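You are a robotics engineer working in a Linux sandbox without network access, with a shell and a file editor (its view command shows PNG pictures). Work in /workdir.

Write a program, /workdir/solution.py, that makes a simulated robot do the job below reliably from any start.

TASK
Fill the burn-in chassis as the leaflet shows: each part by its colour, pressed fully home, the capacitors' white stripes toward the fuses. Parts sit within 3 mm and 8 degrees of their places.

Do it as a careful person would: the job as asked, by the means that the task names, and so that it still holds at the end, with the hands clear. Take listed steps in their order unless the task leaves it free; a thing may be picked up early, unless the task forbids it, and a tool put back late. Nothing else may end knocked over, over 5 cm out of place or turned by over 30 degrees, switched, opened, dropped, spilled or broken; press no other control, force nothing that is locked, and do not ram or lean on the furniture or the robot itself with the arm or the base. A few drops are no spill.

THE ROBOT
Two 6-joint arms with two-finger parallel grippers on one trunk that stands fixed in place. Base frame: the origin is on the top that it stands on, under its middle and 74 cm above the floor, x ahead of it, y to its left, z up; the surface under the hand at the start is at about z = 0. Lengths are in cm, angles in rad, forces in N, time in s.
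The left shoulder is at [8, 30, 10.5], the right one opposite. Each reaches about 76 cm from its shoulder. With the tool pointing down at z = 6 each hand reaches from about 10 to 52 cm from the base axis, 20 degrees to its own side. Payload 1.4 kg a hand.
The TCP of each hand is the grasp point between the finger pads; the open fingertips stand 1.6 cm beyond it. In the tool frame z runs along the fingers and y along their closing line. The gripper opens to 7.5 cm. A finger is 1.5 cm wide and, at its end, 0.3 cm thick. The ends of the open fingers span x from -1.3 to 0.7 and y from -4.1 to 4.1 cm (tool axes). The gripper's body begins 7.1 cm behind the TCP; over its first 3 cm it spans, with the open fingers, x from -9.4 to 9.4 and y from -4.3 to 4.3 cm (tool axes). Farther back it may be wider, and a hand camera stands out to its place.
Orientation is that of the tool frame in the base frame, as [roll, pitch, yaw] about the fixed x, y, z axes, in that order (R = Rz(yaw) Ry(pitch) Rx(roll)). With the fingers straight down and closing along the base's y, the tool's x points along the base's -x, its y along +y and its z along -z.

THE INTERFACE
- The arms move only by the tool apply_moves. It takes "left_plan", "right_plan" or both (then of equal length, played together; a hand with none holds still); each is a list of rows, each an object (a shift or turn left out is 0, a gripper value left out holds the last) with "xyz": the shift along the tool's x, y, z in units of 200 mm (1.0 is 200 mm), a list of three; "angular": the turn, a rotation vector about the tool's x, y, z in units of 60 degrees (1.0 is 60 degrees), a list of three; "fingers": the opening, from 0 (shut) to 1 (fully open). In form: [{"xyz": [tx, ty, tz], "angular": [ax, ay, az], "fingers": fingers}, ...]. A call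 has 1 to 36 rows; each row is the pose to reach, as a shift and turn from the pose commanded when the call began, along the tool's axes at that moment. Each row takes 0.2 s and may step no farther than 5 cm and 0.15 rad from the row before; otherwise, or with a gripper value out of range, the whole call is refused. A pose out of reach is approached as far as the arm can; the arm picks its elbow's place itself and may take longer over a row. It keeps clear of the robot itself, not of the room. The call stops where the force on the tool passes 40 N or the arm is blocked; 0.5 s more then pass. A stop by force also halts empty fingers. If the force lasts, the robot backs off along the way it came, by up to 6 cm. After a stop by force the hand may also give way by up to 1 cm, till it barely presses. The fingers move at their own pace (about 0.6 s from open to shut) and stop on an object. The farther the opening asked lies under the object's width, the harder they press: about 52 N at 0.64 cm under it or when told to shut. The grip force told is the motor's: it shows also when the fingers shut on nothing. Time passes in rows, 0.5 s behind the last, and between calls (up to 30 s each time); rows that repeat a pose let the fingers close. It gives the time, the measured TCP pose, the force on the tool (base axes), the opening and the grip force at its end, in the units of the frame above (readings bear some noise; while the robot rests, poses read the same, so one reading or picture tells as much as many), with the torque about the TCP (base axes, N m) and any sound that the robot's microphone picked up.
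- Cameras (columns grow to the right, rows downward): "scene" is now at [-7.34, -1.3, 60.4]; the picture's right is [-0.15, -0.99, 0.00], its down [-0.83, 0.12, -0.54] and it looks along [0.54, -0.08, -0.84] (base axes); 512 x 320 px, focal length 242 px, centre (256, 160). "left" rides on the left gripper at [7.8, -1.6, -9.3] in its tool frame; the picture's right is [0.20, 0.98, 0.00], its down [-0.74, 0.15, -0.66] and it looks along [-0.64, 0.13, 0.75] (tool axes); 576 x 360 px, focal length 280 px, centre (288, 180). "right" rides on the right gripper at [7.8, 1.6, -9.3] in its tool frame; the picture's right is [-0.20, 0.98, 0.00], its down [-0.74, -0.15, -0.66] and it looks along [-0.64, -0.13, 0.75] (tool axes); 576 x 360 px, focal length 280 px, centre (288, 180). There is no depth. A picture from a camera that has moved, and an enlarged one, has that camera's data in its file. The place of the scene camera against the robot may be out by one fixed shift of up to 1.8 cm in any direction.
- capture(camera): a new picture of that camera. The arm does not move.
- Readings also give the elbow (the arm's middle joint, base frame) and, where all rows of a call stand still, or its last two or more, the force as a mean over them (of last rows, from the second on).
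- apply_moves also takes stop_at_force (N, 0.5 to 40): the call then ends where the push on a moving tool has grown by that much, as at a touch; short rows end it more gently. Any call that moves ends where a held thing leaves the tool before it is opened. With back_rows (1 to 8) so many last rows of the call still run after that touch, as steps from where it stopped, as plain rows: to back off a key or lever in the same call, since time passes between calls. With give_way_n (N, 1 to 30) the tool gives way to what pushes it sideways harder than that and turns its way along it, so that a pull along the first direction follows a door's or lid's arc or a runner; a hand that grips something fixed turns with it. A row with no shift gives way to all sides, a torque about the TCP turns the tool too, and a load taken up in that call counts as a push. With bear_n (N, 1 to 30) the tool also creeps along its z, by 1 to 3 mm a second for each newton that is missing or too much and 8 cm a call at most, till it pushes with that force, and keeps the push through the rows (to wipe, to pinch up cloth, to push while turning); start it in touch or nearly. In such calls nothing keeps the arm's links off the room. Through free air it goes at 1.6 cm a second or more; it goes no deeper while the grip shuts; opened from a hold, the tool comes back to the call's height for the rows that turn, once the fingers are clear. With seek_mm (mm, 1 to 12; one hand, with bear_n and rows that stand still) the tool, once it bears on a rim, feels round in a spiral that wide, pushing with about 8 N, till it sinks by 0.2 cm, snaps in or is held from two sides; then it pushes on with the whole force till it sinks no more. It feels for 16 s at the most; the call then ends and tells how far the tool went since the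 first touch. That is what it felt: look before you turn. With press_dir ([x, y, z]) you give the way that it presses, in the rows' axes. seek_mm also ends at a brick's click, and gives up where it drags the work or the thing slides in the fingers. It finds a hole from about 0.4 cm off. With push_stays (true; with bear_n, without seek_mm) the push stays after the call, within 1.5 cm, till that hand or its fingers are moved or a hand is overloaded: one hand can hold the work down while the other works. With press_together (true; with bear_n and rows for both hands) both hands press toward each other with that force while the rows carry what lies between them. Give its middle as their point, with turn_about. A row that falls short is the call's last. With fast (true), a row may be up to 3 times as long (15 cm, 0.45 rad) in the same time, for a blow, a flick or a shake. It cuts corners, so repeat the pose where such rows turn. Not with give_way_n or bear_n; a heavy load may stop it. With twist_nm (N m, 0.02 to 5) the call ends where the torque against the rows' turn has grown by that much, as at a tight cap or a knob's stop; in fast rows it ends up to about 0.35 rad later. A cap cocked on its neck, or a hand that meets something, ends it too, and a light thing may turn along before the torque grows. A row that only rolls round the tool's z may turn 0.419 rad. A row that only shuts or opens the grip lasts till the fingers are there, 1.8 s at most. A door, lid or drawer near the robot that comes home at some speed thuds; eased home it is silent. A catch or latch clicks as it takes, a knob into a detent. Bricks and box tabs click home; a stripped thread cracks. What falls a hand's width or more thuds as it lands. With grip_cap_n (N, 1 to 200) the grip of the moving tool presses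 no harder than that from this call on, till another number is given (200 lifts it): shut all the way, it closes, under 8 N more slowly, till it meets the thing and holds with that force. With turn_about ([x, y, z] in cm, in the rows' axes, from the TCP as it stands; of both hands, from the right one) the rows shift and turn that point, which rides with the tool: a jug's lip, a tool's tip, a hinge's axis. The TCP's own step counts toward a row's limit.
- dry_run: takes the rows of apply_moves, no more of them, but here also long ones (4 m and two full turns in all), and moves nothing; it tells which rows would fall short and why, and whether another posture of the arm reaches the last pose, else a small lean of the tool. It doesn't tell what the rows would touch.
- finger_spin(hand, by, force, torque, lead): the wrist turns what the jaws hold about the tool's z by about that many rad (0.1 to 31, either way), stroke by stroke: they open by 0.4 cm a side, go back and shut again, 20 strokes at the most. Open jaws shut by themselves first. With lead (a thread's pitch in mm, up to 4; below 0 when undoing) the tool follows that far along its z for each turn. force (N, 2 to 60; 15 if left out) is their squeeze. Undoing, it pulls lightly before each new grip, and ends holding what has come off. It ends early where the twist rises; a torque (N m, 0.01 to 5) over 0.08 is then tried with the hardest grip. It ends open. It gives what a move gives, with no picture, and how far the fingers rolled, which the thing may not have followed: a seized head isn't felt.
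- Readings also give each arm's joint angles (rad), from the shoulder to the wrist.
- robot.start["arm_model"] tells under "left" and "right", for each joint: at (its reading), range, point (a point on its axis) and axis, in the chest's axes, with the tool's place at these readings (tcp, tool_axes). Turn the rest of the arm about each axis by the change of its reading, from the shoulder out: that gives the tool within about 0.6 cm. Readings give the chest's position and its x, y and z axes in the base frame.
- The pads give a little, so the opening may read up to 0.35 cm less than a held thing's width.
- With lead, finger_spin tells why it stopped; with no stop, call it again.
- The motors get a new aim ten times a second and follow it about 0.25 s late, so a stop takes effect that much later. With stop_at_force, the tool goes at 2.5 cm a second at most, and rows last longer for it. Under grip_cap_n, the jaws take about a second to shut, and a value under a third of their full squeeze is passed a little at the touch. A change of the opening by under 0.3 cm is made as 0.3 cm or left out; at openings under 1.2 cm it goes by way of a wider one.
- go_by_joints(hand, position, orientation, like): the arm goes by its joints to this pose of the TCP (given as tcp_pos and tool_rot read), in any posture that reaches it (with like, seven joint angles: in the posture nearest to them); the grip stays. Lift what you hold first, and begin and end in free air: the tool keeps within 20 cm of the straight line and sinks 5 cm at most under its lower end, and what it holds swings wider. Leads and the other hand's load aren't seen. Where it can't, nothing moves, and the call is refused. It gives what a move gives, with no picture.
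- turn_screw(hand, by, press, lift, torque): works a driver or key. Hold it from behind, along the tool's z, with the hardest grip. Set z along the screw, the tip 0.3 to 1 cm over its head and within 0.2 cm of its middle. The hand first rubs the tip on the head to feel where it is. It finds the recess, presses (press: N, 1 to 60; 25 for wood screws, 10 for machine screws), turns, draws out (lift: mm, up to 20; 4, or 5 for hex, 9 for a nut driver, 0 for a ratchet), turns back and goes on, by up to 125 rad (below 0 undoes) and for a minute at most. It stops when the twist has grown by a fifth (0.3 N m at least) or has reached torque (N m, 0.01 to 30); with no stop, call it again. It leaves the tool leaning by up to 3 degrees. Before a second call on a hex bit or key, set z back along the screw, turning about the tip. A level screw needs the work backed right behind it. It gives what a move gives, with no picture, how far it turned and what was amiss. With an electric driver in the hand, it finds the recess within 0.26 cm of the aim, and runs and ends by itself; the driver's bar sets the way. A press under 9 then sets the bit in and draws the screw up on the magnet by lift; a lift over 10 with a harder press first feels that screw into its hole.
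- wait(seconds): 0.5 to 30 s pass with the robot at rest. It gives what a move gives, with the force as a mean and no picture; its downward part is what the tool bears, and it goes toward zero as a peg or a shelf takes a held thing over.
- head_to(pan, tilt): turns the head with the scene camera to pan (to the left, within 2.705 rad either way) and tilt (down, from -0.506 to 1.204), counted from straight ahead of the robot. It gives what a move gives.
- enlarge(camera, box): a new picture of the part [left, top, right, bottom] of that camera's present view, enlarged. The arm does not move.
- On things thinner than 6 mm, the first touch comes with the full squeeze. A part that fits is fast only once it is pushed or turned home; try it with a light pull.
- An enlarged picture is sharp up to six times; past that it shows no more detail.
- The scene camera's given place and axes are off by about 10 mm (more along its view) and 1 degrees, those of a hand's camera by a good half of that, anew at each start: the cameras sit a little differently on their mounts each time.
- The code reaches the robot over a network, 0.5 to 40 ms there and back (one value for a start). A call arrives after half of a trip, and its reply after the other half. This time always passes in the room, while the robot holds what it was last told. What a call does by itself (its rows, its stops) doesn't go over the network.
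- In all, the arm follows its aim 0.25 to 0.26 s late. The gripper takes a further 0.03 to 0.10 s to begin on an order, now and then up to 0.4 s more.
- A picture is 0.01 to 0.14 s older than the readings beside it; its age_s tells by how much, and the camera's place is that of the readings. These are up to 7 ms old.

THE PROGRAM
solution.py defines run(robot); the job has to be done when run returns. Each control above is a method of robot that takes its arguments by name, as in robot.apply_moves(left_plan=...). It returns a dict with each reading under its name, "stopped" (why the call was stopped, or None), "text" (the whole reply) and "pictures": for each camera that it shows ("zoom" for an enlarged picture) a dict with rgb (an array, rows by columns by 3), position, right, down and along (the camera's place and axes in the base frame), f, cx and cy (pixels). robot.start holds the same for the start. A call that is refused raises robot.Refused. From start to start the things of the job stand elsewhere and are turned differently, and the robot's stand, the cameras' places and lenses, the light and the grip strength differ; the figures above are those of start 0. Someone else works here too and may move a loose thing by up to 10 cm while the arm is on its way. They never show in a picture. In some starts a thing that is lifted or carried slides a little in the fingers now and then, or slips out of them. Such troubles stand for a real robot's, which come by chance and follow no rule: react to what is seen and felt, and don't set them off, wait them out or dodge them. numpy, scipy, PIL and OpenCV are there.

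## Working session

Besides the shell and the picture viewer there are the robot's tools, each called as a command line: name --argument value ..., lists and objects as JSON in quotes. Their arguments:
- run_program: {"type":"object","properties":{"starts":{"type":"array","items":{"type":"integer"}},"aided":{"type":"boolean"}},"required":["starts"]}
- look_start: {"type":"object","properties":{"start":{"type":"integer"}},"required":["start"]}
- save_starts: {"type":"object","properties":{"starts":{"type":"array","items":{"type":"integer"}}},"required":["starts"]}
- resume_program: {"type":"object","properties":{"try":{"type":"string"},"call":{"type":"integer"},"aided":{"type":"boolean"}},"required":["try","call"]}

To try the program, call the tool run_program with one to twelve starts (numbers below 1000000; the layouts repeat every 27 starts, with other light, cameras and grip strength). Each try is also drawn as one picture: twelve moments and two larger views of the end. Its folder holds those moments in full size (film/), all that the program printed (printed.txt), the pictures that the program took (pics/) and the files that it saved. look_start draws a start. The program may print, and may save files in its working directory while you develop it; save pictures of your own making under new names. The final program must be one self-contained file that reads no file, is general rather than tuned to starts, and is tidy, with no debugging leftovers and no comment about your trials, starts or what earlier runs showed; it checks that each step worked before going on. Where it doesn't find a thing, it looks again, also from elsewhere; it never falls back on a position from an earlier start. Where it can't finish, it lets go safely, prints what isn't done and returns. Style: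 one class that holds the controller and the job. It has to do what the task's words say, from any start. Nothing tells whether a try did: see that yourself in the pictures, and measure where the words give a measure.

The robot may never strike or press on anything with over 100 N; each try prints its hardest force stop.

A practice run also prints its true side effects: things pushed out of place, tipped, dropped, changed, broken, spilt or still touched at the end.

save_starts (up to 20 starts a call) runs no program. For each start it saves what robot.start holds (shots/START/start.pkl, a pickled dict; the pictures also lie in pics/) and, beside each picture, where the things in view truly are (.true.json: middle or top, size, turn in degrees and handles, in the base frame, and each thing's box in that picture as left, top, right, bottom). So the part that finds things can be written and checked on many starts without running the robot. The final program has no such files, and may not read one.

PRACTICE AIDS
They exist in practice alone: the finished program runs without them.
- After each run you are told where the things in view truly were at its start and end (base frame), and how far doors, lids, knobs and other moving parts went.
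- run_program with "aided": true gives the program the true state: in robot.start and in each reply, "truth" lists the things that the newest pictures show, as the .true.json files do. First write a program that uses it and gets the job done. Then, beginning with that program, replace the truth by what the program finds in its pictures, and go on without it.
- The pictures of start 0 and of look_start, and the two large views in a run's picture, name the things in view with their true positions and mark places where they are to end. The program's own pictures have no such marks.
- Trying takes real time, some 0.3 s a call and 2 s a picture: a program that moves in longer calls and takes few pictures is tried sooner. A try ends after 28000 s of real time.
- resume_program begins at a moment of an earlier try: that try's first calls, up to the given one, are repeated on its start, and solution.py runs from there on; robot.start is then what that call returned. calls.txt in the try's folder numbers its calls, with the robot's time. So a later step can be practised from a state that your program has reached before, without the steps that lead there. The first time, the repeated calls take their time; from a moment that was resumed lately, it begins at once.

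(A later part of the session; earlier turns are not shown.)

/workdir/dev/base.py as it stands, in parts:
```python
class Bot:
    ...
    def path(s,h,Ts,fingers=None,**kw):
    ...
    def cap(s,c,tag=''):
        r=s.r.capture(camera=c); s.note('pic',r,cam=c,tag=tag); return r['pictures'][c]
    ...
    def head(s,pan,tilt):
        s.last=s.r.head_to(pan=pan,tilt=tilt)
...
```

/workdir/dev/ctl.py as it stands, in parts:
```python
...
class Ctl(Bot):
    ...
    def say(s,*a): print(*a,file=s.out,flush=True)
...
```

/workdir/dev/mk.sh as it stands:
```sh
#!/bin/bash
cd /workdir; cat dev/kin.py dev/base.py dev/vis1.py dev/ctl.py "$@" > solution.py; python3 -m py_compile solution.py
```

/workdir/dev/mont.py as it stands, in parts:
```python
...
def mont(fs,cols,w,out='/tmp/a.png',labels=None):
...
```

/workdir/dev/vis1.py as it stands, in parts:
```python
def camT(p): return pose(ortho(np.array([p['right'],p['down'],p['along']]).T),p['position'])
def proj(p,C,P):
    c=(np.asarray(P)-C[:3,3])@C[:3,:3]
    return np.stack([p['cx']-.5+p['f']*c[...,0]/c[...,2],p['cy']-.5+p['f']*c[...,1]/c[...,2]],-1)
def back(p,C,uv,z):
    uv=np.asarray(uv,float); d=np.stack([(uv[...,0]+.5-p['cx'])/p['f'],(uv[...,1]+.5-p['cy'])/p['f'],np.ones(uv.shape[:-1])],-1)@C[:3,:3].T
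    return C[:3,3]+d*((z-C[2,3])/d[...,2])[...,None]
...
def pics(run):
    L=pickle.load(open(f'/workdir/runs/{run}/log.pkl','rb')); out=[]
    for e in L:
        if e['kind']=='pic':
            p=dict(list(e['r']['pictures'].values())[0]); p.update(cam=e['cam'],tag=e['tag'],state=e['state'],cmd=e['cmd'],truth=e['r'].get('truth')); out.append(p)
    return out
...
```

run_program --starts '[2,8,10,14,15,16,19,20,23,25]' --aided true

```text
start 2: the program crashed; ended at 4 s after 4 calls; force stops 0; side effects: store leaf was changed; picture: runs/017_start2/film.png
truly, at the start (base frame, cm): blue plug-in capacitor middle [54.3, 11.7, 1.3], turned -76.0 degrees; brown plug-in capacitor middle [56.0, 21.4, 1.2], turned -14.0 degrees; brown plug-in capacitor middle [50.4, -25.9, 2.0], turned -35.0 degrees; blue plug-in capacitor middle [41.4, -29.7, 2.0], turned -168.0 degrees; orange plug-in relay middle [50.5, 2.7, 2.1], turned -36.0 degrees; orange plug-in relay middle [37.8, 28.0, 2.1], turned 14.0 degrees; orange plug-in relay middle [50.2, -20.4, 2.1], turned 143.0 degrees; red shorting link middle [47.2, -35.3, 1.4], turned 4.0 degrees; red shorting link middle [35.5, -36.6, 1.4], turned -95.0 degrees; yellow blade fuse middle [30.5, -25.0, 3.1], turned -90.0 degrees; blue blade fuse middle [30.5, 13.0, 3.1], turned -90.0 degrees; yellow blade fuse middle [30.4, 26.8, 1.3], turned -27.0 degrees; blue blade fuse middle [24.7, 17.5, 1.3], turned 13.0 degrees; burn-in chassis middle [37.5, -6.0, 2.5], turned -90.0 degrees; burn-in kit board middle [36.5, -6.0, 1.3], turned -90.0 degrees; burn-in leaflet middle [63.5, -13.0, 13.3], turned -90.0 degrees
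truly, at the end (base frame, cm): blue plug-in capacitor middle [54.3, 11.7, 1.3], turned -76.0 degrees; brown plug-in capacitor middle [56.0, 21.4, 1.2], turned -14.0 degrees; brown plug-in capacitor middle [50.4, -25.9, 2.0], turned -35.0 degrees; blue plug-in capacitor middle [41.4, -29.7, 2.0], turned -168.0 degrees; orange plug-in relay middle [50.5, 2.7, 2.1], turned -36.0 degrees; orange plug-in relay middle [37.8, 28.0, 2.1], turned 14.0 degrees; orange plug-in relay middle [50.2, -20.4, 2.1], turned 143.0 degrees; red shorting link middle [47.2, -35.3, 1.4], turned 4.0 degrees; red shorting link middle [35.5, -36.6, 1.4], turned -95.0 degrees; yellow blade fuse middle [30.5, -25.0, 3.1], turned -90.0 degrees; blue blade fuse middle [30.5, 13.0, 3.1], turned -90.0 degrees; yellow blade fuse middle [30.4, 26.8, 1.3], turned -27.0 degrees; blue blade fuse middle [24.7, 17.5, 1.3], turned 13.0 degrees
Traceback (most recent call last):
  File "solution.py", line 260, in run
    try: job(b)
         ~~~^^^
  File "solution.py", line 266, in job
    b.org=[t for t in T if 'chassis' in t['name']][0]['centre'][:2]; x,y=b.org
          ~~~~~~~~~~~~~~~~~~~~~~~~~~~~~~~~~~~~~~~~^^^
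IndexError: list index out of range

start 8: the program crashed; ended at 4 s after 4 calls; force stops 1, the hardest at 73 N; side effects: none; picture: runs/017_start8/film.png
truly, at the start (base frame, cm): blue plug-in capacitor middle [49.4, 5.5, 2.1], turned -161.0 degrees; brown plug-in capacitor middle [60.9, 10.1, 1.3], turned -37.0 degrees; brown plug-in capacitor middle [44.4, -37.8, 2.0], turned -90.0 degrees; blue plug-in capacitor middle [41.8, -41.7, 2.0], turned 165.0 degrees; orange plug-in relay middle [50.3, -2.5, 2.1], turned -73.0 degrees; orange plug-in relay middle [45.8, 19.4, 2.1], turned -26.0 degrees; orange plug-in relay middle [37.6, -31.9, 3.3], turned 12.0 degrees; red shorting link middle [50.9, -45.2, 1.4], turned -65.0 degrees; red shorting link middle [30.5, -41.5, 3.1], turned -90.0 degrees; yellow blade fuse middle [30.5, -35.0, 3.1], turned -90.0 degrees; blue blade fuse middle [30.2, 14.2, 1.3], turned -7.0 degrees; yellow blade fuse middle [30.7, 19.0, 1.3], turned -112.0 degrees; blue blade fuse middle [21.4, 7.9, 1.3], turned 43.0 degrees; burn-in chassis middle [37.5, -16.0, 2.5], turned -90.0 degrees; burn-in kit board middle [36.5, -16.0, 1.3], turned -90.0 degrees; burn-in leaflet middle [63.5, -23.0, 13.3], turned -90.0 degrees
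truly, at the end (base frame, cm): blue plug-in capacitor middle [49.4, 5.5, 2.1], turned -161.0 degrees; brown plug-in capacitor middle [60.9, 10.1, 1.3], turned -37.0 degrees; brown plug-in capacitor middle [44.4, -37.8, 2.0], turned -90.0 degrees; blue plug-in capacitor middle [41.8, -41.7, 2.0], turned 165.0 degrees; orange plug-in relay middle [50.3, -2.5, 2.1], turned -73.0 degrees; orange plug-in relay middle [45.8, 19.4, 2.1], turned -26.0 degrees; orange plug-in relay middle [37.6, -31.9, 3.3], turned 12.0 degrees; red shorting link middle [50.9, -45.2, 1.4], turned -65.0 degrees; red shorting link middle [30.5, -41.5, 3.1], turned -90.0 degrees; yellow blade fuse middle [30.5, -35.0, 3.1], turned -90.0 degrees; blue blade fuse middle [30.2, 14.2, 1.3], turned -7.0 degrees; yellow blade fuse middle [30.7, 19.0, 1.3], turned -112.0 degrees; blue blade fuse middle [21.4, 7.9, 1.3], turned 43.0 degrees
Traceback (most recent call last):
  File "solution.py", line 260, in run
    try: job(b)
         ~~~^^^
  File "solution.py", line 266, in job
    b.org=[t for t in T if 'chassis' in t['name']][0]['centre'][:2]; x,y=b.org
          ~~~~~~~~~~~~~~~~~~~~~~~~~~~~~~~~~~~~~~~~^^^
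IndexError: list index out of range

start 10: the program crashed; ended at 4 s after 4 calls; force stops 1, the hardest at 60 N; side effects: store leaf was changed; picture: runs/017_start10/film.png
truly, at the start (base frame, cm): blue plug-in capacitor middle [39.8, 8.2, 4.3], turned 65.0 degrees; brown plug-in capacitor middle [44.3, 17.6, 2.1], turned 97.0 degrees; brown plug-in capacitor middle [46.5, -30.0, 4.2], turned 0.0 degrees; blue plug-in capacitor middle [46.1, -44.2, 2.1], turned 97.0 degrees; orange plug-in relay middle [49.7, -6.0, 2.1], turned -118.0 degrees; orange plug-in relay middle [43.3, 23.1, 2.1], turned -41.0 degrees; orange plug-in relay middle [38.5, -30.0, 3.6], turned -90.0 degrees; red shorting link middle [42.1, -36.5, 1.4], turned 0.0 degrees; red shorting link middle [30.5, -36.5, 3.1], turned -90.0 degrees; yellow blade fuse middle [30.5, -30.0, 3.1], turned -90.0 degrees; blue blade fuse middle [32.4, 10.8, 2.2], turned -13.0 degrees; yellow blade fuse middle [25.3, 16.4, 1.3], turned 37.0 degrees; blue blade fuse middle [19.0, 6.7, 0.8], turned -144.0 degrees; burn-in chassis middle [37.5, -11.0, 2.5], turned -90.0 degrees; burn-in kit board middle [36.5, -11.0, 1.3], turned -90.0 degrees; burn-in leaflet middle [64.0, -19.4, 13.3], turned -90.0 degrees
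truly, at the end (base frame, cm): blue plug-in capacitor middle [39.8, 8.2, 4.3], turned 65.0 degrees; brown plug-in capacitor middle [44.3, 17.6, 2.1], turned 97.0 degrees; brown plug-in capacitor middle [46.5, -30.0, 4.2], turned 0.0 degrees; blue plug-in capacitor middle [46.1, -44.2, 2.1], turned 97.0 degrees; orange plug-in relay middle [49.7, -6.0, 2.1], turned -118.0 degrees; orange plug-in relay middle [43.3, 23.1, 2.1], turned -41.0 degrees; orange plug-in relay middle [38.5, -30.0, 3.6], turned -90.0 degrees; red shorting link middle [42.1, -36.5, 1.4], turned 0.0 degrees; red shorting link middle [30.5, -36.5, 3.1], turned -90.0 degrees; yellow blade fuse middle [30.5, -30.0, 3.1], turned -90.0 degrees; blue blade fuse middle [32.4, 10.8, 2.2], turned -13.0 degrees; yellow blade fuse middle [25.3, 16.4, 1.3], turned 37.0 degrees; blue blade fuse middle [19.0, 6.7, 0.8], turned -144.0 degrees
Traceback (most recent call last):
  File "solution.py", line 260, in run
    try: job(b)
         ~~~^^^
  File "solution.py", line 266, in job
    b.org=[t for t in T if 'chassis' in t['name']][0]['centre'][:2]; x,y=b.org
          ~~~~~~~~~~~~~~~~~~~~~~~~~~~~~~~~~~~~~~~~^^^
IndexError: list index out of range

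start 14: the program crashed; ended at 4 s after 4 calls; force stops 1, the hardest at 80 N; side effects: none; picture: runs/017_start14/film.png
truly, at the start (base frame, cm): blue plug-in capacitor middle [41.7, 1.5, 2.0], turned -168.0 degrees; brown plug-in capacitor middle [42.4, 8.9, 2.7], turned -31.0 degrees; brown plug-in capacitor middle [51.3, -30.9, 2.1], turned 42.0 degrees; blue plug-in capacitor middle [41.8, -42.8, 2.1], turned 161.0 degrees; orange plug-in relay middle [49.5, -4.5, 2.1], turned 89.0 degrees; orange plug-in relay middle [53.9, 15.7, 1.8], turned 49.0 degrees; orange plug-in relay middle [38.5, -35.0, 3.6], turned -90.0 degrees; red shorting link middle [49.8, -49.7, 1.4], turned 142.0 degrees; red shorting link middle [30.5, -41.5, 3.1], turned -90.0 degrees; yellow blade fuse middle [30.5, -35.0, 3.1], turned -90.0 degrees; blue blade fuse middle [30.5, 3.0, 3.1], turned -90.0 degrees; yellow blade fuse middle [30.7, 13.0, 1.3], turned -96.0 degrees; blue blade fuse middle [12.9, 1.4, 0.5], turned 135.0 degrees; burn-in chassis middle [37.5, -16.0, 2.5], turned -90.0 degrees; burn-in kit board middle [36.5, -16.0, 1.3], turned -90.0 degrees; burn-in leaflet middle [63.8, -26.1, 13.3], turned -89.0 degrees
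truly, at the end (base frame, cm): blue plug-in capacitor middle [41.7, 1.5, 2.0], turned -168.0 degrees; brown plug-in capacitor middle [42.4, 8.9, 2.7], turned -31.0 degrees; brown plug-in capacitor middle [51.3, -30.9, 2.1], turned 42.0 degrees; blue plug-in capacitor middle [41.8, -42.8, 2.1], turned 161.0 degrees; orange plug-in relay middle [49.5, -4.5, 2.1], turned 89.0 degrees; orange plug-in relay middle [53.9, 15.7, 1.8], turned 49.0 degrees; orange plug-in relay middle [38.5, -35.0, 3.6], turned -90.0 degrees; red shorting link middle [49.8, -49.7, 1.4], turned 142.0 degrees; red shorting link middle [30.5, -41.5, 3.1], turned -90.0 degrees; yellow blade fuse middle [30.5, -35.0, 3.1], turned -90.0 degrees; blue blade fuse middle [30.5, 3.0, 3.1], turned -90.0 degrees; yellow blade fuse middle [30.7, 13.0, 1.3], turned -96.0 degrees; blue blade fuse middle [12.9, 1.4, 0.5], turned 135.0 degrees
Traceback (most recent call last):
  File "solution.py", line 260, in run
    try: job(b)
         ~~~^^^
  File "solution.py", line 266, in job
    b.org=[t for t in T if 'chassis' in t['name']][0]['centre'][:2]; x,y=b.org
          ~~~~~~~~~~~~~~~~~~~~~~~~~~~~~~~~~~~~~~~~^^^
IndexError: list index out of range

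start 15: the program crashed; ended at 4 s after 4 calls; force stops 1, the hardest at 60 N; side effects: none; picture: runs/017_start15/film.png
truly, at the start (base frame, cm): blue plug-in capacitor middle [55.0, 4.7, 1.3], turned 84.0 degrees; brown plug-in capacitor middle [44.6, 14.6, 2.1], turned 119.0 degrees; brown plug-in capacitor middle [42.6, -33.5, 2.1], turned 158.0 degrees; blue plug-in capacitor middle [42.9, -42.1, 2.1], turned 169.0 degrees; orange plug-in relay middle [49.4, 5.8, 2.6], turned 162.0 degrees; orange plug-in relay middle [54.1, 13.5, 1.8], turned 134.0 degrees; orange plug-in relay middle [50.3, -27.9, 2.1], turned -125.0 degrees; red shorting link middle [40.8, -51.1, 1.4], turned -171.0 degrees; red shorting link middle [30.5, -41.5, 3.1], turned -90.0 degrees; yellow blade fuse middle [30.5, -35.0, 3.1], turned -90.0 degrees; blue blade fuse middle [30.5, 3.0, 3.1], turned -90.0 degrees; yellow blade fuse middle [28.8, 15.9, 1.3], turned -176.0 degrees; blue blade fuse middle [22.4, 7.0, 1.3], turned -23.0 degrees; burn-in chassis middle [37.5, -16.0, 2.5], turned -90.0 degrees; burn-in kit board middle [36.5, -16.0, 1.3], turned -90.0 degrees; burn-in leaflet middle [63.5, -23.0, 13.3], turned -90.0 degrees
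truly, at the end (base frame, cm): blue plug-in capacitor middle [55.0, 4.7, 1.3], turned 84.0 degrees; brown plug-in capacitor middle [44.6, 14.6, 2.1], turned 119.0 degrees; brown plug-in capacitor middle [42.6, -33.5, 2.1], turned 158.0 degrees; blue plug-in capacitor middle [42.9, -42.1, 2.1], turned 169.0 degrees; orange plug-in relay middle [49.4, 5.8, 2.6], turned 162.0 degrees; orange plug-in relay middle [54.1, 13.5, 1.8], turned 134.0 degrees; orange plug-in relay middle [50.3, -27.9, 2.1], turned -125.0 degrees; red shorting link middle [40.8, -51.1, 1.4], turned -171.0 degrees; red shorting link middle [30.5, -41.5, 3.1], turned -90.0 degrees; yellow blade fuse middle [30.5, -35.0, 3.1], turned -90.0 degrees; blue blade fuse middle [30.5, 3.0, 3.1], turned -90.0 degrees; yellow blade fuse middle [28.8, 15.9, 1.3], turned -176.0 degrees; blue blade fuse middle [22.4, 7.0, 1.3], turned -23.0 degrees
Traceback (most recent call last):
  File "solution.py", line 260, in run
    try: job(b)
         ~~~^^^
  File "solution.py", line 266, in job
    b.org=[t for t in T if 'chassis' in t['name']][0]['centre'][:2]; x,y=b.org
          ~~~~~~~~~~~~~~~~~~~~~~~~~~~~~~~~~~~~~~~~^^^
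IndexError: list index out of range

start 16: the program ran to its end; ended at 76 s after 120 calls; force stops 1, the hardest at 71 N; side effects: store leaf was changed; store leaf is still touched; picture: runs/017_start16/film.png
truly, at the start (base frame, cm): blue plug-in capacitor middle [45.9, -5.0, 2.0], turned 90.0 degrees; brown plug-in capacitor middle [45.8, 4.0, 2.0], turned -108.0 degrees; brown plug-in capacitor middle [41.5, -40.0, 4.2], turned 0.0 degrees; blue plug-in capacitor middle [38.9, -55.7, 2.1], turned 73.0 degrees; orange plug-in relay middle [30.4, 0.2, 2.6], turned -78.0 degrees; orange plug-in relay middle [37.0, 13.5, 2.1], turned 158.0 degrees; orange plug-in relay middle [44.7, -23.8, 2.1], turned 11.0 degrees; red shorting link middle [38.3, -46.4, 1.4], turned -5.0 degrees; red shorting link middle [25.5, -46.5, 3.1], turned -90.0 degrees; yellow blade fuse middle [25.5, -40.0, 3.1], turned -90.0 degrees; blue blade fuse middle [25.7, -5.3, 3.1], turned 98.0 degrees; yellow blade fuse middle [25.5, 4.5, 3.1], turned -90.0 degrees; blue blade fuse middle [16.6, -1.0, 1.3], turned -163.0 degrees
truly, at the end (base frame, cm): blue plug-in capacitor middle [45.9, -5.0, 2.0], turned 90.0 degrees; brown plug-in capacitor middle [45.8, 4.0, 2.0], turned -108.0 degrees; brown plug-in capacitor middle [41.5, -40.0, 4.2], turned 0.0 degrees; blue plug-in capacitor middle [38.9, -55.7, 2.1], turned 73.0 degrees; orange plug-in relay middle [30.4, 0.2, 2.6], turned -78.0 degrees; orange plug-in relay middle [37.0, 13.5, 2.1], turned 158.0 degrees; orange plug-in relay middle [44.7, -23.8, 2.1], turned 11.0 degrees; red shorting link middle [38.3, -46.4, 1.4], turned -5.0 degrees; red shorting link middle [25.5, -46.5, 3.1],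 turned -90.0 degrees; yellow blade fuse middle [25.5, -40.0, 3.1], turned -90.0 degrees; blue blade fuse middle [25.7, -5.3, 3.1], turned 98.0 degrees; yellow blade fuse middle [25.5, 4.5, 3.1], turned -90.0 degrees; blue blade fuse middle [16.6, -1.0, 1.3], turned -163.0 degrees; burn-in chassis middle [32.5, -21.0, 2.5], turned -90.0 degrees; burn-in kit board middle [31.5, -21.0, 1.3], turned -90.0 degrees
truly, parts that move: store door turns from 0 (shut) to 100 (open) degrees: 100 at the start, 100 to 100 on the way, 100 at the end
solution.py:134: RuntimeWarning: divide by zero encountered in divide
  wgt=np.clip((wht*.9-g[sl])/(wht*.9-blk),0,1)*d1

start 19: the program crashed; ended at 4 s after 4 calls; force stops 1, the hardest at 65 N; side effects: none; picture: runs/017_start19/film.png
truly, at the start (base frame, cm): blue plug-in capacitor middle [51.1, 4.8, 2.0], turned -74.0 degrees; brown plug-in capacitor middle [38.5, 9.2, 4.2], turned 34.0 degrees; brown plug-in capacitor middle [50.2, -34.0, 2.4], turned 0.0 degrees; blue plug-in capacitor middle [43.4, -48.7, 2.1], turned -156.0 degrees; orange plug-in relay middle [49.7, -3.8, 2.1], turned -167.0 degrees; orange plug-in relay middle [37.5, 16.7, 2.1], turned -48.0 degrees; orange plug-in relay middle [41.8, -34.5, 2.1], turned 0.0 degrees; red shorting link middle [35.3, -33.0, 1.4], turned 176.0 degrees; red shorting link middle [30.5, -41.5, 3.1], turned -90.0 degrees; yellow blade fuse middle [30.5, -35.0, 3.1], turned -90.0 degrees; blue blade fuse middle [26.9, 6.4, 1.3], turned -15.0 degrees; yellow blade fuse middle [22.9, 10.8, 1.3], turned -111.0 degrees; blue blade fuse middle [19.1, -2.0, 0.8], turned 137.0 degrees; burn-in chassis middle [37.5, -16.0, 2.5], turned -90.0 degrees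; burn-in kit board middle [36.5, -16.0, 1.3], turned -90.0 degrees; burn-in leaflet middle [63.5, -23.0, 13.3], turned -90.0 degrees
truly, at the end (base frame, cm): blue plug-in capacitor middle [51.1, 4.8, 2.0], turned -74.0 degrees; brown plug-in capacitor middle [38.5, 9.2, 4.2], turned 34.0 degrees; brown plug-in capacitor middle [50.2, -34.0, 2.4], turned 0.0 degrees; blue plug-in capacitor middle [43.4, -48.7, 2.1], turned -156.0 degrees; orange plug-in relay middle [49.7, -3.8, 2.1], turned -167.0 degrees; orange plug-in relay middle [37.5, 16.7, 2.1], turned -48.0 degrees; orange plug-in relay middle [41.8, -34.5, 2.1], turned 0.0 degrees; red shorting link middle [35.3, -33.0, 1.4], turned 176.0 degrees; red shorting link middle [30.5, -41.5, 3.1], turned -90.0 degrees; yellow blade fuse middle [30.5, -35.0, 3.1], turned -90.0 degrees; blue blade fuse middle [26.9, 6.4, 1.3], turned -15.0 degrees; yellow blade fuse middle [22.9, 10.8, 1.3], turned -111.0 degrees; blue blade fuse middle [19.1, -2.0, 0.8], turned 137.0 degrees
Traceback (most recent call last):
  File "solution.py", line 260, in run
    try: job(b)
         ~~~^^^
  File "solution.py", line 266, in job
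    b.org=[t for t in T if 'chassis' in t['name']][0]['centre'][:2]; x,y=b.org
          ~~~~~~~~~~~~~~~~~~~~~~~~~~~~~~~~~~~~~~~~^^^
IndexError: list index out of range

start 20: the program crashed; ended at 4 s after 4 calls; force stops 0; side effects: store leaf was changed; picture: runs/017_start20/film.png
truly, at the start (base frame, cm): blue plug-in capacitor middle [49.3, 3.6, 2.1], turned -43.0 degrees; brown plug-in capacitor middle [43.7, 16.3, 2.4], turned -154.0 degrees; brown plug-in capacitor middle [46.5, -25.0, 4.2], turned 0.0 degrees; blue plug-in capacitor middle [48.7, -36.9, 2.1], turned -130.0 degrees; orange plug-in relay middle [50.3, -3.2, 2.1], turned 13.0 degrees; orange plug-in relay middle [50.7, 16.5, 2.1], turned -179.0 degrees; orange plug-in relay middle [50.3, -15.4, 2.1], turned 106.0 degrees; red shorting link middle [42.2, -36.2, 1.4], turned 145.0 degrees; red shorting link middle [35.1, -35.9, 1.4], turned -98.0 degrees; yellow blade fuse middle [30.5, -25.0, 3.1], turned -90.0 degrees; blue blade fuse middle [30.5, 13.0, 3.1], turned -90.0 degrees; yellow blade fuse middle [30.5, 19.5, 3.1], turned -90.0 degrees; blue blade fuse middle [21.3, 8.3, 1.3], turned 112.0 degrees; burn-in chassis middle [37.5, -6.0, 2.5], turned -90.0 degrees; burn-in kit board middle [36.5, -6.0, 1.3], turned -90.0 degrees; burn-in leaflet middle [63.5, -13.0, 13.3], turned -90.0 degrees
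truly, at the end (base frame, cm): blue plug-in capacitor middle [49.3, 3.6, 2.1], turned -43.0 degrees; brown plug-in capacitor middle [43.7, 16.3, 2.4], turned -154.0 degrees; brown plug-in capacitor middle [46.5, -25.0, 4.2], turned 0.0 degrees; blue plug-in capacitor middle [48.7, -36.9, 2.1], turned -130.0 degrees; orange plug-in relay middle [50.3, -3.2, 2.1], turned 13.0 degrees; orange plug-in relay middle [50.7, 16.5, 2.1], turned -179.0 degrees; orange plug-in relay middle [50.3, -15.4, 2.1], turned 106.0 degrees; red shorting link middle [42.2, -36.2, 1.4], turned 145.0 degrees; red shorting link middle [35.1, -35.9, 1.4], turned -98.0 degrees; yellow blade fuse middle [30.5, -25.0, 3.1], turned -90.0 degrees; blue blade fuse middle [30.5, 13.0, 3.1], turned -90.0 degrees; yellow blade fuse middle [30.5, 19.5, 3.1], turned -90.0 degrees; blue blade fuse middle [21.3, 8.3, 1.3], turned 112.0 degrees
Traceback (most recent call last):
  File "solution.py", line 260, in run
    try: job(b)
         ~~~^^^
  File "solution.py", line 266, in job
    b.org=[t for t in T if 'chassis' in t['name']][0]['centre'][:2]; x,y=b.org
          ~~~~~~~~~~~~~~~~~~~~~~~~~~~~~~~~~~~~~~~~^^^
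IndexError: list index out of range

start 23: the program ran to its end; ended at 76 s after 120 calls; force stops 0; side effects: store leaf was changed; store leaf is still touched; picture: runs/017_start23/film.png
truly, at the start (base frame, cm): blue plug-in capacitor middle [36.3, -2.1, 2.0], turned 180.0 degrees; brown plug-in capacitor middle [36.5, 3.2, 2.1], turned 180.0 degrees; brown plug-in capacitor middle [44.7, -35.7, 2.1], turned 20.0 degrees; blue plug-in capacitor middle [44.6, -45.8, 2.0], turned -10.0 degrees; orange plug-in relay middle [44.8, -9.1, 2.1], turned -18.0 degrees; orange plug-in relay middle [36.3, 10.5, 2.1], turned 115.0 degrees; orange plug-in relay middle [33.5, -40.0, 3.6], turned -90.0 degrees; red shorting link middle [45.8, -51.4, 1.4], turned -67.0 degrees; blue blade fuse middle [26.5, 0.4, 2.4], turned 0.0 degrees; yellow blade fuse middle [16.2, 6.7, 1.3], turned -144.0 degrees; blue blade fuse middle [11.1, -1.9, 0.5], turned 28.0 degrees; burn-in chassis middle [32.5, -21.0, 2.5], turned -90.0 degrees; burn-in kit board middle [31.5, -21.0, 1.3], turned -90.0 degrees; burn-in leaflet middle [59.0, -32.4, 13.3], turned -90.0 degrees
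truly, at the end (base frame, cm): blue plug-in capacitor middle [36.3, -2.1, 2.0], turned 180.0 degrees; brown plug-in capacitor middle [36.5, 3.2, 2.1], turned 180.0 degrees; brown plug-in capacitor middle [44.7, -35.7, 2.1], turned 20.0 degrees; blue plug-in capacitor middle [44.6, -45.8, 2.0], turned -10.0 degrees; orange plug-in relay middle [44.8, -9.1, 2.1], turned -18.0 degrees; orange plug-in relay middle [36.3, 10.5, 2.1], turned 115.0 degrees; orange plug-in relay middle [33.5, -40.0, 3.6], turned -90.0 degrees; red shorting link middle [45.8, -51.4, 1.4], turned -67.0 degrees; red shorting link middle [25.5, -46.5, 3.1], turned -90.0 degrees; yellow blade fuse middle [25.5, -40.0, 3.1], turned -90.0 degrees; blue blade fuse middle [26.5, 0.4, 2.4], turned 0.0 degrees; yellow blade fuse middle [16.2, 6.7, 1.3], turned -144.0 degrees; blue blade fuse middle [11.1, -1.9, 0.5], turned 28.0 degrees; burn-in chassis middle [32.5, -21.0, 2.5], turned -90.0 degrees; burn-in kit board middle [31.5, -21.0, 1.3], turned -90.0 degrees
truly, parts that move: store door turns from 0 (shut) to 100 (open) degrees: 100 at the start, 100 to 100 on the way, 100 at the end

start 25: the program crashed; ended at 4 s after 4 calls; force stops 1, the hardest at 68 N; side effects: store leaf was changed; picture: runs/017_start25/film.png
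truly, at the start (base frame, cm): blue plug-in capacitor middle [45.1, -2.7, 2.1], turned -169.0 degrees; brown plug-in capacitor middle [40.2, 10.8, 3.8], turned 8.0 degrees; brown plug-in capacitor middle [44.6, -28.0, 2.0], turned -173.0 degrees; blue plug-in capacitor middle [37.8, -37.3, 2.2], turned 126.0 degrees; orange plug-in relay middle [33.5, 8.0, 3.6], turned -90.0 degrees; orange plug-in relay middle [33.5, 22.2, 2.1], turned -100.0 degrees; orange plug-in relay middle [30.3, -32.1, 2.5], turned -40.0 degrees; red shorting link middle [45.6, -36.6, 1.4], turned -108.0 degrees; red shorting link middle [31.7, -45.9, 1.4], turned 77.0 degrees; yellow blade fuse middle [25.5, -30.0, 3.1], turned -90.0 degrees; blue blade fuse middle [25.5, 8.0, 3.1], turned -90.0 degrees; yellow blade fuse middle [25.5, 14.5, 3.1], turned -90.0 degrees; blue blade fuse middle [15.2, 8.7, 1.2], turned -59.0 degrees; burn-in leaflet middle [58.9, -20.2, 13.3], turned -91.0 degrees; burn-in chassis middle [32.5, -11.0, 2.5], turned -90.0 degrees; burn-in kit board middle [31.5, -11.0, 1.3], turned -90.0 degrees
truly, at the end (base frame, cm): blue plug-in capacitor middle [45.1, -2.7, 2.1], turned -169.0 degrees; brown plug-in capacitor middle [40.2, 10.8, 3.8], turned 8.0 degrees; brown plug-in capacitor middle [44.6, -28.0, 2.0], turned -173.0 degrees; blue plug-in capacitor middle [37.8, -37.3, 2.2], turned 126.0 degrees; orange plug-in relay middle [33.5, 8.0, 3.6], turned -90.0 degrees; orange plug-in relay middle [33.5, 22.2, 2.1], turned -100.0 degrees; orange plug-in relay middle [30.3, -32.1, 2.5], turned -40.0 degrees; red shorting link middle [45.6, -36.6, 1.4], turned -108.0 degrees; red shorting link middle [31.7, -45.9, 1.4], turned 77.0 degrees; yellow blade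 fuse middle [25.5, -30.0, 3.1], turned -90.0 degrees; blue blade fuse middle [25.5, 8.0, 3.1], turned -90.0 degrees; yellow blade fuse middle [25.5, 14.5, 3.1], turned -90.0 degrees; blue blade fuse middle [15.2, 8.7, 1.2], turned -59.0 degrees
Traceback (most recent call last):
  File "solution.py", line 260, in run
    try: job(b)
         ~~~^^^
  File "solution.py", line 266, in job
    b.org=[t for t in T if 'chassis' in t['name']][0]['centre'][:2]; x,y=b.org
          ~~~~~~~~~~~~~~~~~~~~~~~~~~~~~~~~~~~~~~~~^^^
IndexError: list index out of range
```

```bash
cd /workdir; du -sh runs/017*; df -h . | tail -1; for d in runs/017*; do echo $d; grep -v "^obs" $d/out.txt | cut -c1-170; done
```

```text
7.2M	runs/017_start10
7.4M	runs/017_start14
7.2M	runs/017_start15
60M	runs/017_start16
7.2M	runs/017_start19
7.1M	runs/017_start2
7.3M	runs/017_start20
60M	runs/017_start23
7.0M	runs/017_start25
7.2M	runs/017_start8
/dev/vda        252G  2.2G   80G   3% /
runs/017_start10
runs/017_start14
runs/017_start15
runs/017_start16
mount left [-0.25 -0.62  0.32  0.   -0.    0.  ] [-0.17 -0.03 -0.28  0.03  0.41  0.  ]
unreachable travel 5.631869297954776
unreachable travel 2.1469112347497856
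pnp poor 7 0.06184395640687658
unreachable travel 4.231242512497904
cal [ 0.02  0.01  0.01 -0.04  0.04  0.01  0.   -0.    0.    0.    0.   -0.   -0.2  -0.15 -0.21  0.   -0.02  0.   -0.06  0.01  0.02  0.01 -0.01 -0.  ]
mount right [ 0.29  0.47 -0.37  0.01  0.    0.01] [-1.62  0.89 -1.28  0.64  2.92 -1.53]
cal [-0.    0.   -0.01  0.01  0.02 -0.    0.    0.   -0.   -0.   -0.   -0.    0.05  0.14 -0.39 -0.   -0.    0.   -0.08 -0.05 -0.12 -0.01 -0.01  0.  ]
runs/017_start19
runs/017_start2
runs/017_start20
runs/017_start23
mount left [-0.47  0.25  0.6   0.01 -0.    0.01] [-0.83  0.59 -1.09  0.53  1.93 -1.13]
unreachable travel 5.503304197039126
unreachable travel 6.188546970832713
pnp poor 6 0.03588262047676747
unreachable travel 8.423790124335316
cal [-0.01  0.    0.    0.02  0.02  0.04  0.    0.   -0.    0.    0.   -0.    0.07 -0.15 -0.06  0.01 -0.   -0.   -0.03 -0.09 -0.01 -0.01  0.01 -0.  ]
mount right [-0.07  0.17  0.7  -0.    0.   -0.  ] [ 0.32  0.28  0.16  0.2  -0.47 -0.51]
cal [-0.01  0.01 -0.    0.01 -0.01 -0.03  0.    0.   -0.   -0.   -0.   -0.    0.14  0.02 -0.33 -0.   -0.01  0.   -0.1  -0.03 -0.12  0.   -0.   -0.  ]
runs/017_start25
runs/017_start8
```

```bash
cd /workdir; head -5 runs/017_start10/calls.txt; cat runs/017_start10/printed.txt | head -5 | cut -c1-200; python3 - <<'E'
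import pickle
for s in (2,8,10,14,16,23):
  L=pickle.load(open(f'/workdir/runs/017_start{s}/log.pkl','rb'))
  for e in L[:2]:
    r=e['r']; h=e['h']; print(s,h,r['stopped'],r[h+'_tcp_pos'],r[h+'_wrist_force'],r[h+'_joint angles'])
  print([ (t['name'],t['centre'],t['size'],t['yaw']) for e in L if e['kind']=='pic' for t in e['r']['truth'] if 'store' in t['name']][:3])
E
```

```text
1 1.4 s go_by_joints
2 3.0 s go_by_joints
3 4.1 s head_to
4 4.2 s capture
Traceback (most recent call last):
2 left stopped (left hand): the arm was blocked (forearm on something outside); the commanded pose is now the measured one [24.22, 49.07, 13.88] [-0.8, -4.3, -3.1] [-0.834, 0.178, 0.0, 1.587, 1.422, 1.527, -0.002]
2 right None [12.06, -53.1, 13.57] [1.6, -2.6, 0.6] [-1.314, 0.056, 0.0, 1.728, 1.375, 1.571, -0.003]
[]
8 left stopped (left hand): the force on the tool passed its limit at 73 N (the readings are from after the stop); the commanded pose is now the measured one [31.07, 45.69, 12.8] [-8.1, -3.1, -2.2] [-0.583, 0.267, 0.0, 1.511, 1.372, 1.532, 0.03]
8 right None [12.18, -53.39, 13.94] [2.9, -4.4, 2.9] [-1.311, 0.052, 0.0, 1.716, 1.374, 1.573, -0.003]
[]
10 left stopped (left hand): the force on the tool passed its limit at 60 N (the readings are from after the stop); the commanded pose is now the measured one [29.79, 46.7, 12.88] [-3.5, -4.2, -2.2] [-0.642, 0.25, 0.0, 1.531, 1.372, 1.518, 0.005]
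10 right None [12.16, -53.32, 13.88] [1.9, -4.7, 1.9] [-1.311, 0.054, 0.0, 1.716, 1.375, 1.571, -0.002]
[]
14 left stopped (left hand): the force on the tool passed its limit at 80 N (the readings are from after the stop); the commanded pose is now the measured one [32.43, 44.33, 12.64] [-5.1, -3.5, -2.3] [-0.524, 0.298, 0.0, 1.48, 1.384, 1.529, 0.03]
14 right None [12.16, -53.45, 13.98] [1.5, -4.3, 2.0] [-1.311, 0.051, 0.0, 1.716, 1.37, 1.574, 0.0]
[]
16 left stopped (left hand): the force on the tool passed its limit at 71 N (the readings are from after the stop); the commanded pose is now the measured one [31.58, 45.38, 12.18] [-4.8, -3.9, -3.6] [-0.536, 0.29, 0.0, 1.51, 1.363, 1.587, 0.016]
16 right None [11.7, -53.41, 14.18] [1.0, -2.3, 2.6] [-1.311, 0.047, 0.0, 1.712, 1.381, 1.578, -0.086]Traceback (most recent call last):
  File "<stdin>", line 6, in <module>
KeyError: 'size'
```

View /workdir/runs/017_start16/film.png

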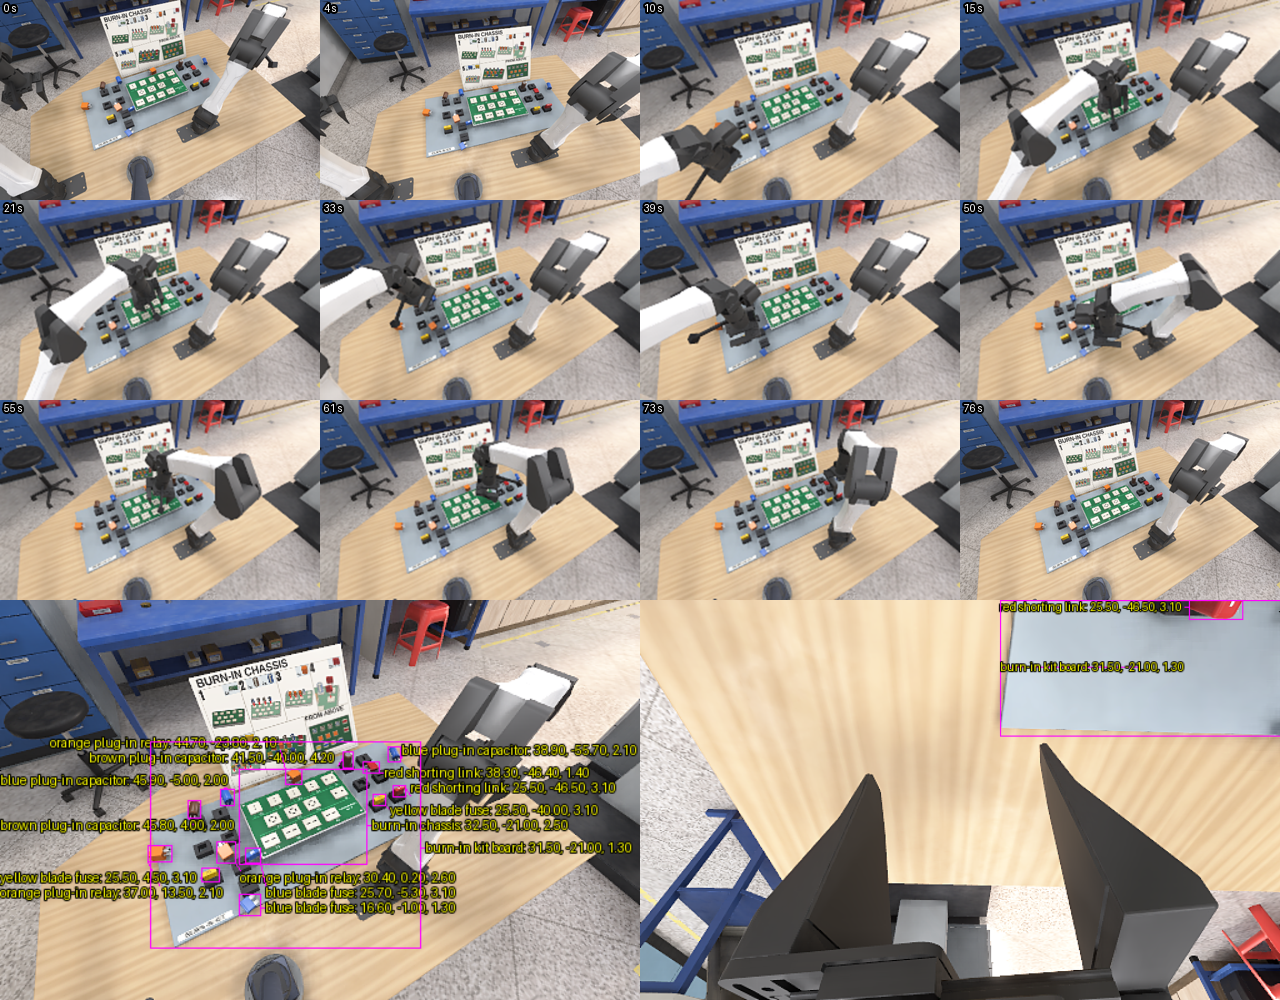

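```bash
cd /workdir
cat > dev/e12.py <<'E'
def job(b):
    for pan,tilt in((1.2,.6),(-1.3,.7)):
        b.head(pan,tilt); b.cap('scene'); b.say([t for t in b.log[-1]['r']['truth'] if not any(w in t['name'] for w in('plug','fuse','link','burn'))])
E
dev/mk.sh dev/e12.py; python3 - <<'E'
import pickle
for s in (16,23):
  L=pickle.load(open(f'/workdir/runs/017_start{s}/log.pkl','rb'))
  print([t for e in L if e['kind']=='pic' for t in e['r']['truth'] if 'store' in t['name']][:2])
E
```

```text
[{'name': 'store door', 'centre': [11.9, 92.8, 25.9], 'handles': [[-2.0, 53.9, 36.0]], 'moves': 'turns', 'axis': [0.0, 0.0, -1.0], 'pivot': [17.8, 139.8, 26.0], 'now': 100.0, 'shut_open': [0.0, 100.0]}, {'name': 'store door', 'centre': [11.9, 92.8, 25.9], 'handles': [[-2.0, 53.9, 36.0]], 'moves': 'turns', 'axis': [0.0, 0.0, -1.0], 'pivot': [17.8, 139.8, 26.0], 'now': 100.0, 'shut_open': [0.0, 100.0]}]
[{'name': 'store door', 'centre': [11.9, 92.8, 25.9], 'handles': [[-2.0, 53.9, 36.0]], 'moves': 'turns', 'axis': [0.0, 0.0, -1.0], 'pivot': [17.8, 139.8, 26.0], 'now': 100.0, 'shut_open': [0.0, 100.0]}, {'name': 'store door', 'centre': [11.9, 92.8, 25.9], 'handles': [[-2.0, 53.9, 36.0]], 'moves': 'turns', 'axis': [0.0, 0.0, -1.0], 'pivot': [17.8, 139.8, 26.0], 'now': 100.0, 'shut_open': [0.0, 100.0]}]
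```

run_program --starts '[14,0]' --aided true

```text
start 14: the program ran to its end; ended at 5 s after 4 calls; force stops 0; side effects: none; picture: runs/018_start14/film.png
truly, at the start (base frame, cm): blue plug-in capacitor middle [41.7, 1.5, 2.0], turned -168.0 degrees; brown plug-in capacitor middle [42.4, 8.9, 2.7], turned -31.0 degrees; brown plug-in capacitor middle [51.3, -30.9, 2.1], turned 42.0 degrees; blue plug-in capacitor middle [41.8, -42.8, 2.1], turned 161.0 degrees; orange plug-in relay middle [49.5, -4.5, 2.1], turned 89.0 degrees; orange plug-in relay middle [53.9, 15.7, 1.8], turned 49.0 degrees; orange plug-in relay middle [38.5, -35.0, 3.6], turned -90.0 degrees; red shorting link middle [49.8, -49.7, 1.4], turned 142.0 degrees; red shorting link middle [30.5, -41.5, 3.1], turned -90.0 degrees; yellow blade fuse middle [30.5, -35.0, 3.1], turned -90.0 degrees; blue blade fuse middle [30.5, 3.0, 3.1], turned -90.0 degrees; yellow blade fuse middle [30.7, 13.0, 1.3], turned -96.0 degrees; blue blade fuse middle [12.9, 1.4, 0.5], turned 135.0 degrees; burn-in chassis middle [37.5, -16.0, 2.5], turned -90.0 degrees; burn-in kit board middle [36.5, -16.0, 1.3], turned -90.0 degrees; burn-in leaflet middle [63.8, -26.1, 13.3], turned -89.0 degrees
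truly, at the end (base frame, cm): brown plug-in capacitor middle [42.4, 8.9, 2.7], turned -31.0 degrees; brown plug-in capacitor middle [51.3, -30.9, 2.1], turned 42.0 degrees; blue plug-in capacitor middle [41.8, -42.8, 2.1], turned 161.0 degrees; orange plug-in relay middle [49.5, -4.5, 2.1], turned 89.0 degrees; orange plug-in relay middle [53.9, 15.7, 1.8], turned 49.0 degrees; orange plug-in relay middle [38.5, -35.0, 3.6], turned -90.0 degrees; red shorting link middle [49.8, -49.7, 1.4], turned 142.0 degrees; yellow blade fuse middle [30.5, -35.0, 3.1], turned -90.0 degrees; burn-in chassis middle [37.5, -16.0, 2.5], turned -90.0 degrees; burn-in kit board middle [36.5, -16.0, 1.3], turned -90.0 degrees; burn-in leaflet middle [63.8, -26.1, 13.3], turned -89.0 degrees

start 0: the program ran to its end; ended at 5 s after 4 calls; force stops 0; side effects: none; picture: runs/018_start0/film.png
truly, at the start (base frame, cm): blue plug-in capacitor middle [41.9, 12.6, 2.1], turned 155.0 degrees; brown plug-in capacitor middle [42.6, 25.7, 2.1], turned 135.0 degrees; brown plug-in capacitor middle [43.1, -26.2, 2.1], turned 7.0 degrees; blue plug-in capacitor middle [43.0, -36.1, 2.1], turned 147.0 degrees; orange plug-in relay middle [38.5, 13.0, 3.6], turned -90.0 degrees; orange plug-in relay middle [51.0, 20.1, 2.1], turned -89.0 degrees; orange plug-in relay middle [38.5, -25.0, 3.6], turned -90.0 degrees; red shorting link middle [53.5, -37.7, 1.2], turned 73.0 degrees; red shorting link middle [30.5, -31.5, 3.1], turned -90.0 degrees; yellow blade fuse middle [30.5, -25.0, 3.1], turned -90.0 degrees; blue blade fuse middle [32.0, 9.8, 2.0], turned -179.0 degrees; yellow blade fuse middle [31.3, 26.7, 1.3], turned -123.0 degrees; blue blade fuse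 middle [26.9, 21.0, 1.3], turned 152.0 degrees; burn-in chassis middle [37.5, -6.0, 2.5], turned -90.0 degrees; burn-in kit board middle [36.5, -6.0, 1.3], turned -90.0 degrees; burn-in leaflet middle [63.5, -13.0, 13.3], turned -90.0 degrees
truly, at the end (base frame, cm): blue plug-in capacitor middle [41.9, 12.6, 2.1], turned 155.0 degrees; brown plug-in capacitor middle [42.6, 25.7, 2.1], turned 135.0 degrees; brown plug-in capacitor middle [43.1, -26.2, 2.1], turned 7.0 degrees; blue plug-in capacitor middle [43.0, -36.1, 2.1], turned 147.0 degrees; orange plug-in relay middle [38.5, 13.0, 3.6], turned -90.0 degrees; orange plug-in relay middle [51.0, 20.1, 2.1], turned -89.0 degrees; orange plug-in relay middle [38.5, -25.0, 3.6], turned -90.0 degrees; red shorting link middle [53.5, -37.7, 1.2], turned 73.0 degrees; red shorting link middle [30.5, -31.5, 3.1], turned -90.0 degrees; yellow blade fuse middle [30.5, -25.0, 3.1], turned -90.0 degrees; burn-in chassis middle [37.5, -6.0, 2.5], turned -90.0 degrees; burn-in kit board middle [36.5, -6.0, 1.3], turned -90.0 degrees; burn-in leaflet middle [63.5, -13.0, 13.3], turned -90.0 degrees
```

```bash
cd /workdir; cat runs/018*/out.txt | cut -c1-600;  python3 - <<'E'
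import sys,glob; sys.path.insert(0,'/workdir/dev'); from mont import mont
mont([f for f in sorted(glob.glob('/workdir/runs/018*/pics/*scene.png')) if '/000' not in f],2,640)
E
```

```text
[]
[]
[]
[]
```

View /tmp/a.png

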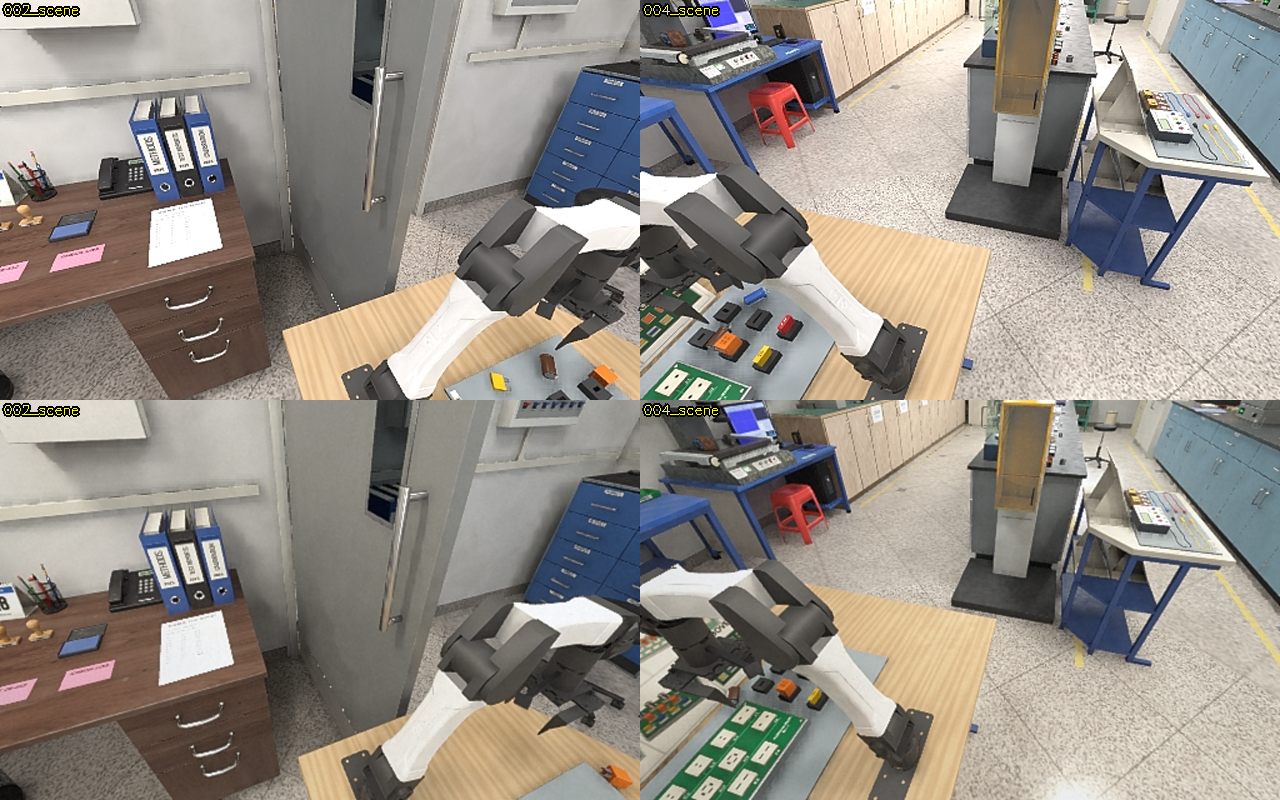

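```bash
cd /workdir; cat > /tmp/d.py <<'E'
exec(open('dev/kin.py').read()); exec(open('dev/vis1.py').read())
np.set_printoptions(suppress=True,linewidth=200,precision=1)
for run,pts in(('018_start0',[(283,330),(400,290),(415,200),(447,5),(330,305),(385,385)]),('018_start14',[(300,362),(415,318),(438,200),(478,5),(370,335),(380,375)])):
    p=pics(run)[0]; C=camT(p); print(run,C[:3,3],p['f'])
    for u,v in pts:
        uv=np.array([u,v])*.8; a=back(p,C,uv,np.array(0.)); d=a-C[:3,3]; print((u,v),a,'az',np.degrees(np.arctan2(d[1],d[0])).round(1))
for s in (16,23):
  L=pickle.load(open(f'/workdir/runs/017_start{s}/log.pkl','rb'))
  for e in L:
    if e['kind']=='jgo' and e['h']=='left' and e['cmd']['left'][1,3]>40 or e['r'].get('stopped'): print(s,e['r']['stopped'],e['r']['left_tcp_pos'],e['r']['left_elbow'])
import json,glob
for f in glob.glob('shots/*/pics/*.true.json'):
    d=json.load(open(f)); d=d if isinstance(d,list) else d['things']
    for t in d:
        if 'burn' not in t['name'] and not any(w in t['name'] for w in('plug','fuse','link')): print(f,t['name'],t['centre'],t.get('pivot'))
E
python3 /tmp/d.py | head -40
```

```text
018_start0 [-11.8  10.8  64.5] 242.1
(283, 330) [-4.9 51.7  0. ] az 80.4
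(400, 290) [26.8 51.5  0. ] az 46.6
(415, 200) [55.6 84.9  0. ] az 47.7
(447, 5) [1453.8 1706.1    0. ] az 49.2
(330, 305) [ 7.9 53.9  0. ] az 65.5
(385, 385) [10.8 32.8  0. ] az 44.3
018_start14 [-11.8  10.8  64.5] 228.3
(300, 362) [-4.5 41.5  0. ] az 76.6
(415, 318) [25.5 41.3  0. ] az 39.2
(438, 200) [66.  81.1  0. ] az 42.1
(478, 5) [16500.9 16058.3     0. ] az 44.2
(370, 335) [12.8 41.4  0. ] az 51.2
(380, 375) [10.4 32.9  0. ] az 44.8
16 stopped (left hand): the force on the tool passed its limit at 71 N (the readings are from after the stop); the commanded pose is now the measured one [31.58, 45.38, 12.18] [14.2, 34.92, 35.8]
16 None [14.72, 53.72, 14.09] [7.01, 33.0, 36.89]
23 stopped (left hand): the arm was blocked (forearm on something outside); the commanded pose is now the measured one [29.29, 46.83, 12.68] [12.9, 35.01, 36.1]
23 None [12.93, 53.61, 13.77] [6.9, 33.3, 36.89]
```

```bash
cd /workdir
cat > /tmp/d.py <<'E'
exec(open('dev/kin.py').read()); exec(open('dev/vis1.py').read())
import sys; sys.path.insert(0,'dev')
ims=[]
for run in('017_start16','017_start23'):
    st=pickle.load(open(f'runs/{run}/state.pkl','rb')); L=pickle.load(open(f'runs/{run}/log.pkl','rb'))
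    for e in L:
        if e['kind']=='pic' and e['tag'].startswith('hz'):
            p=list(e['r']['pictures'].values())[0]; t=st['P'][int(e['tag'][2:])]; uv=proj(p,e['C'],t['centre']); d=np.linalg.norm(e['C'][:3,3]-t['centre']); w=3.2*p['f']/d
            M=np.array([[130/w,0,130-uv[0]*130/w],[0,130/w,130-uv[1]*130/w]])
            ims.append(cv2.warpAffine(p['rgb'][...,::-1],M,(260,260),flags=cv2.INTER_CUBIC)[::-1,::-1])
while len(ims)%7: ims.append(ims[0]*0)
cv2.imwrite('/tmp/a.png',np.vstack([np.hstack(ims[i:i+7]) for i in range(0,len(ims),7)]))
E
python3 /tmp/d.py
```

```text
(no output)
```

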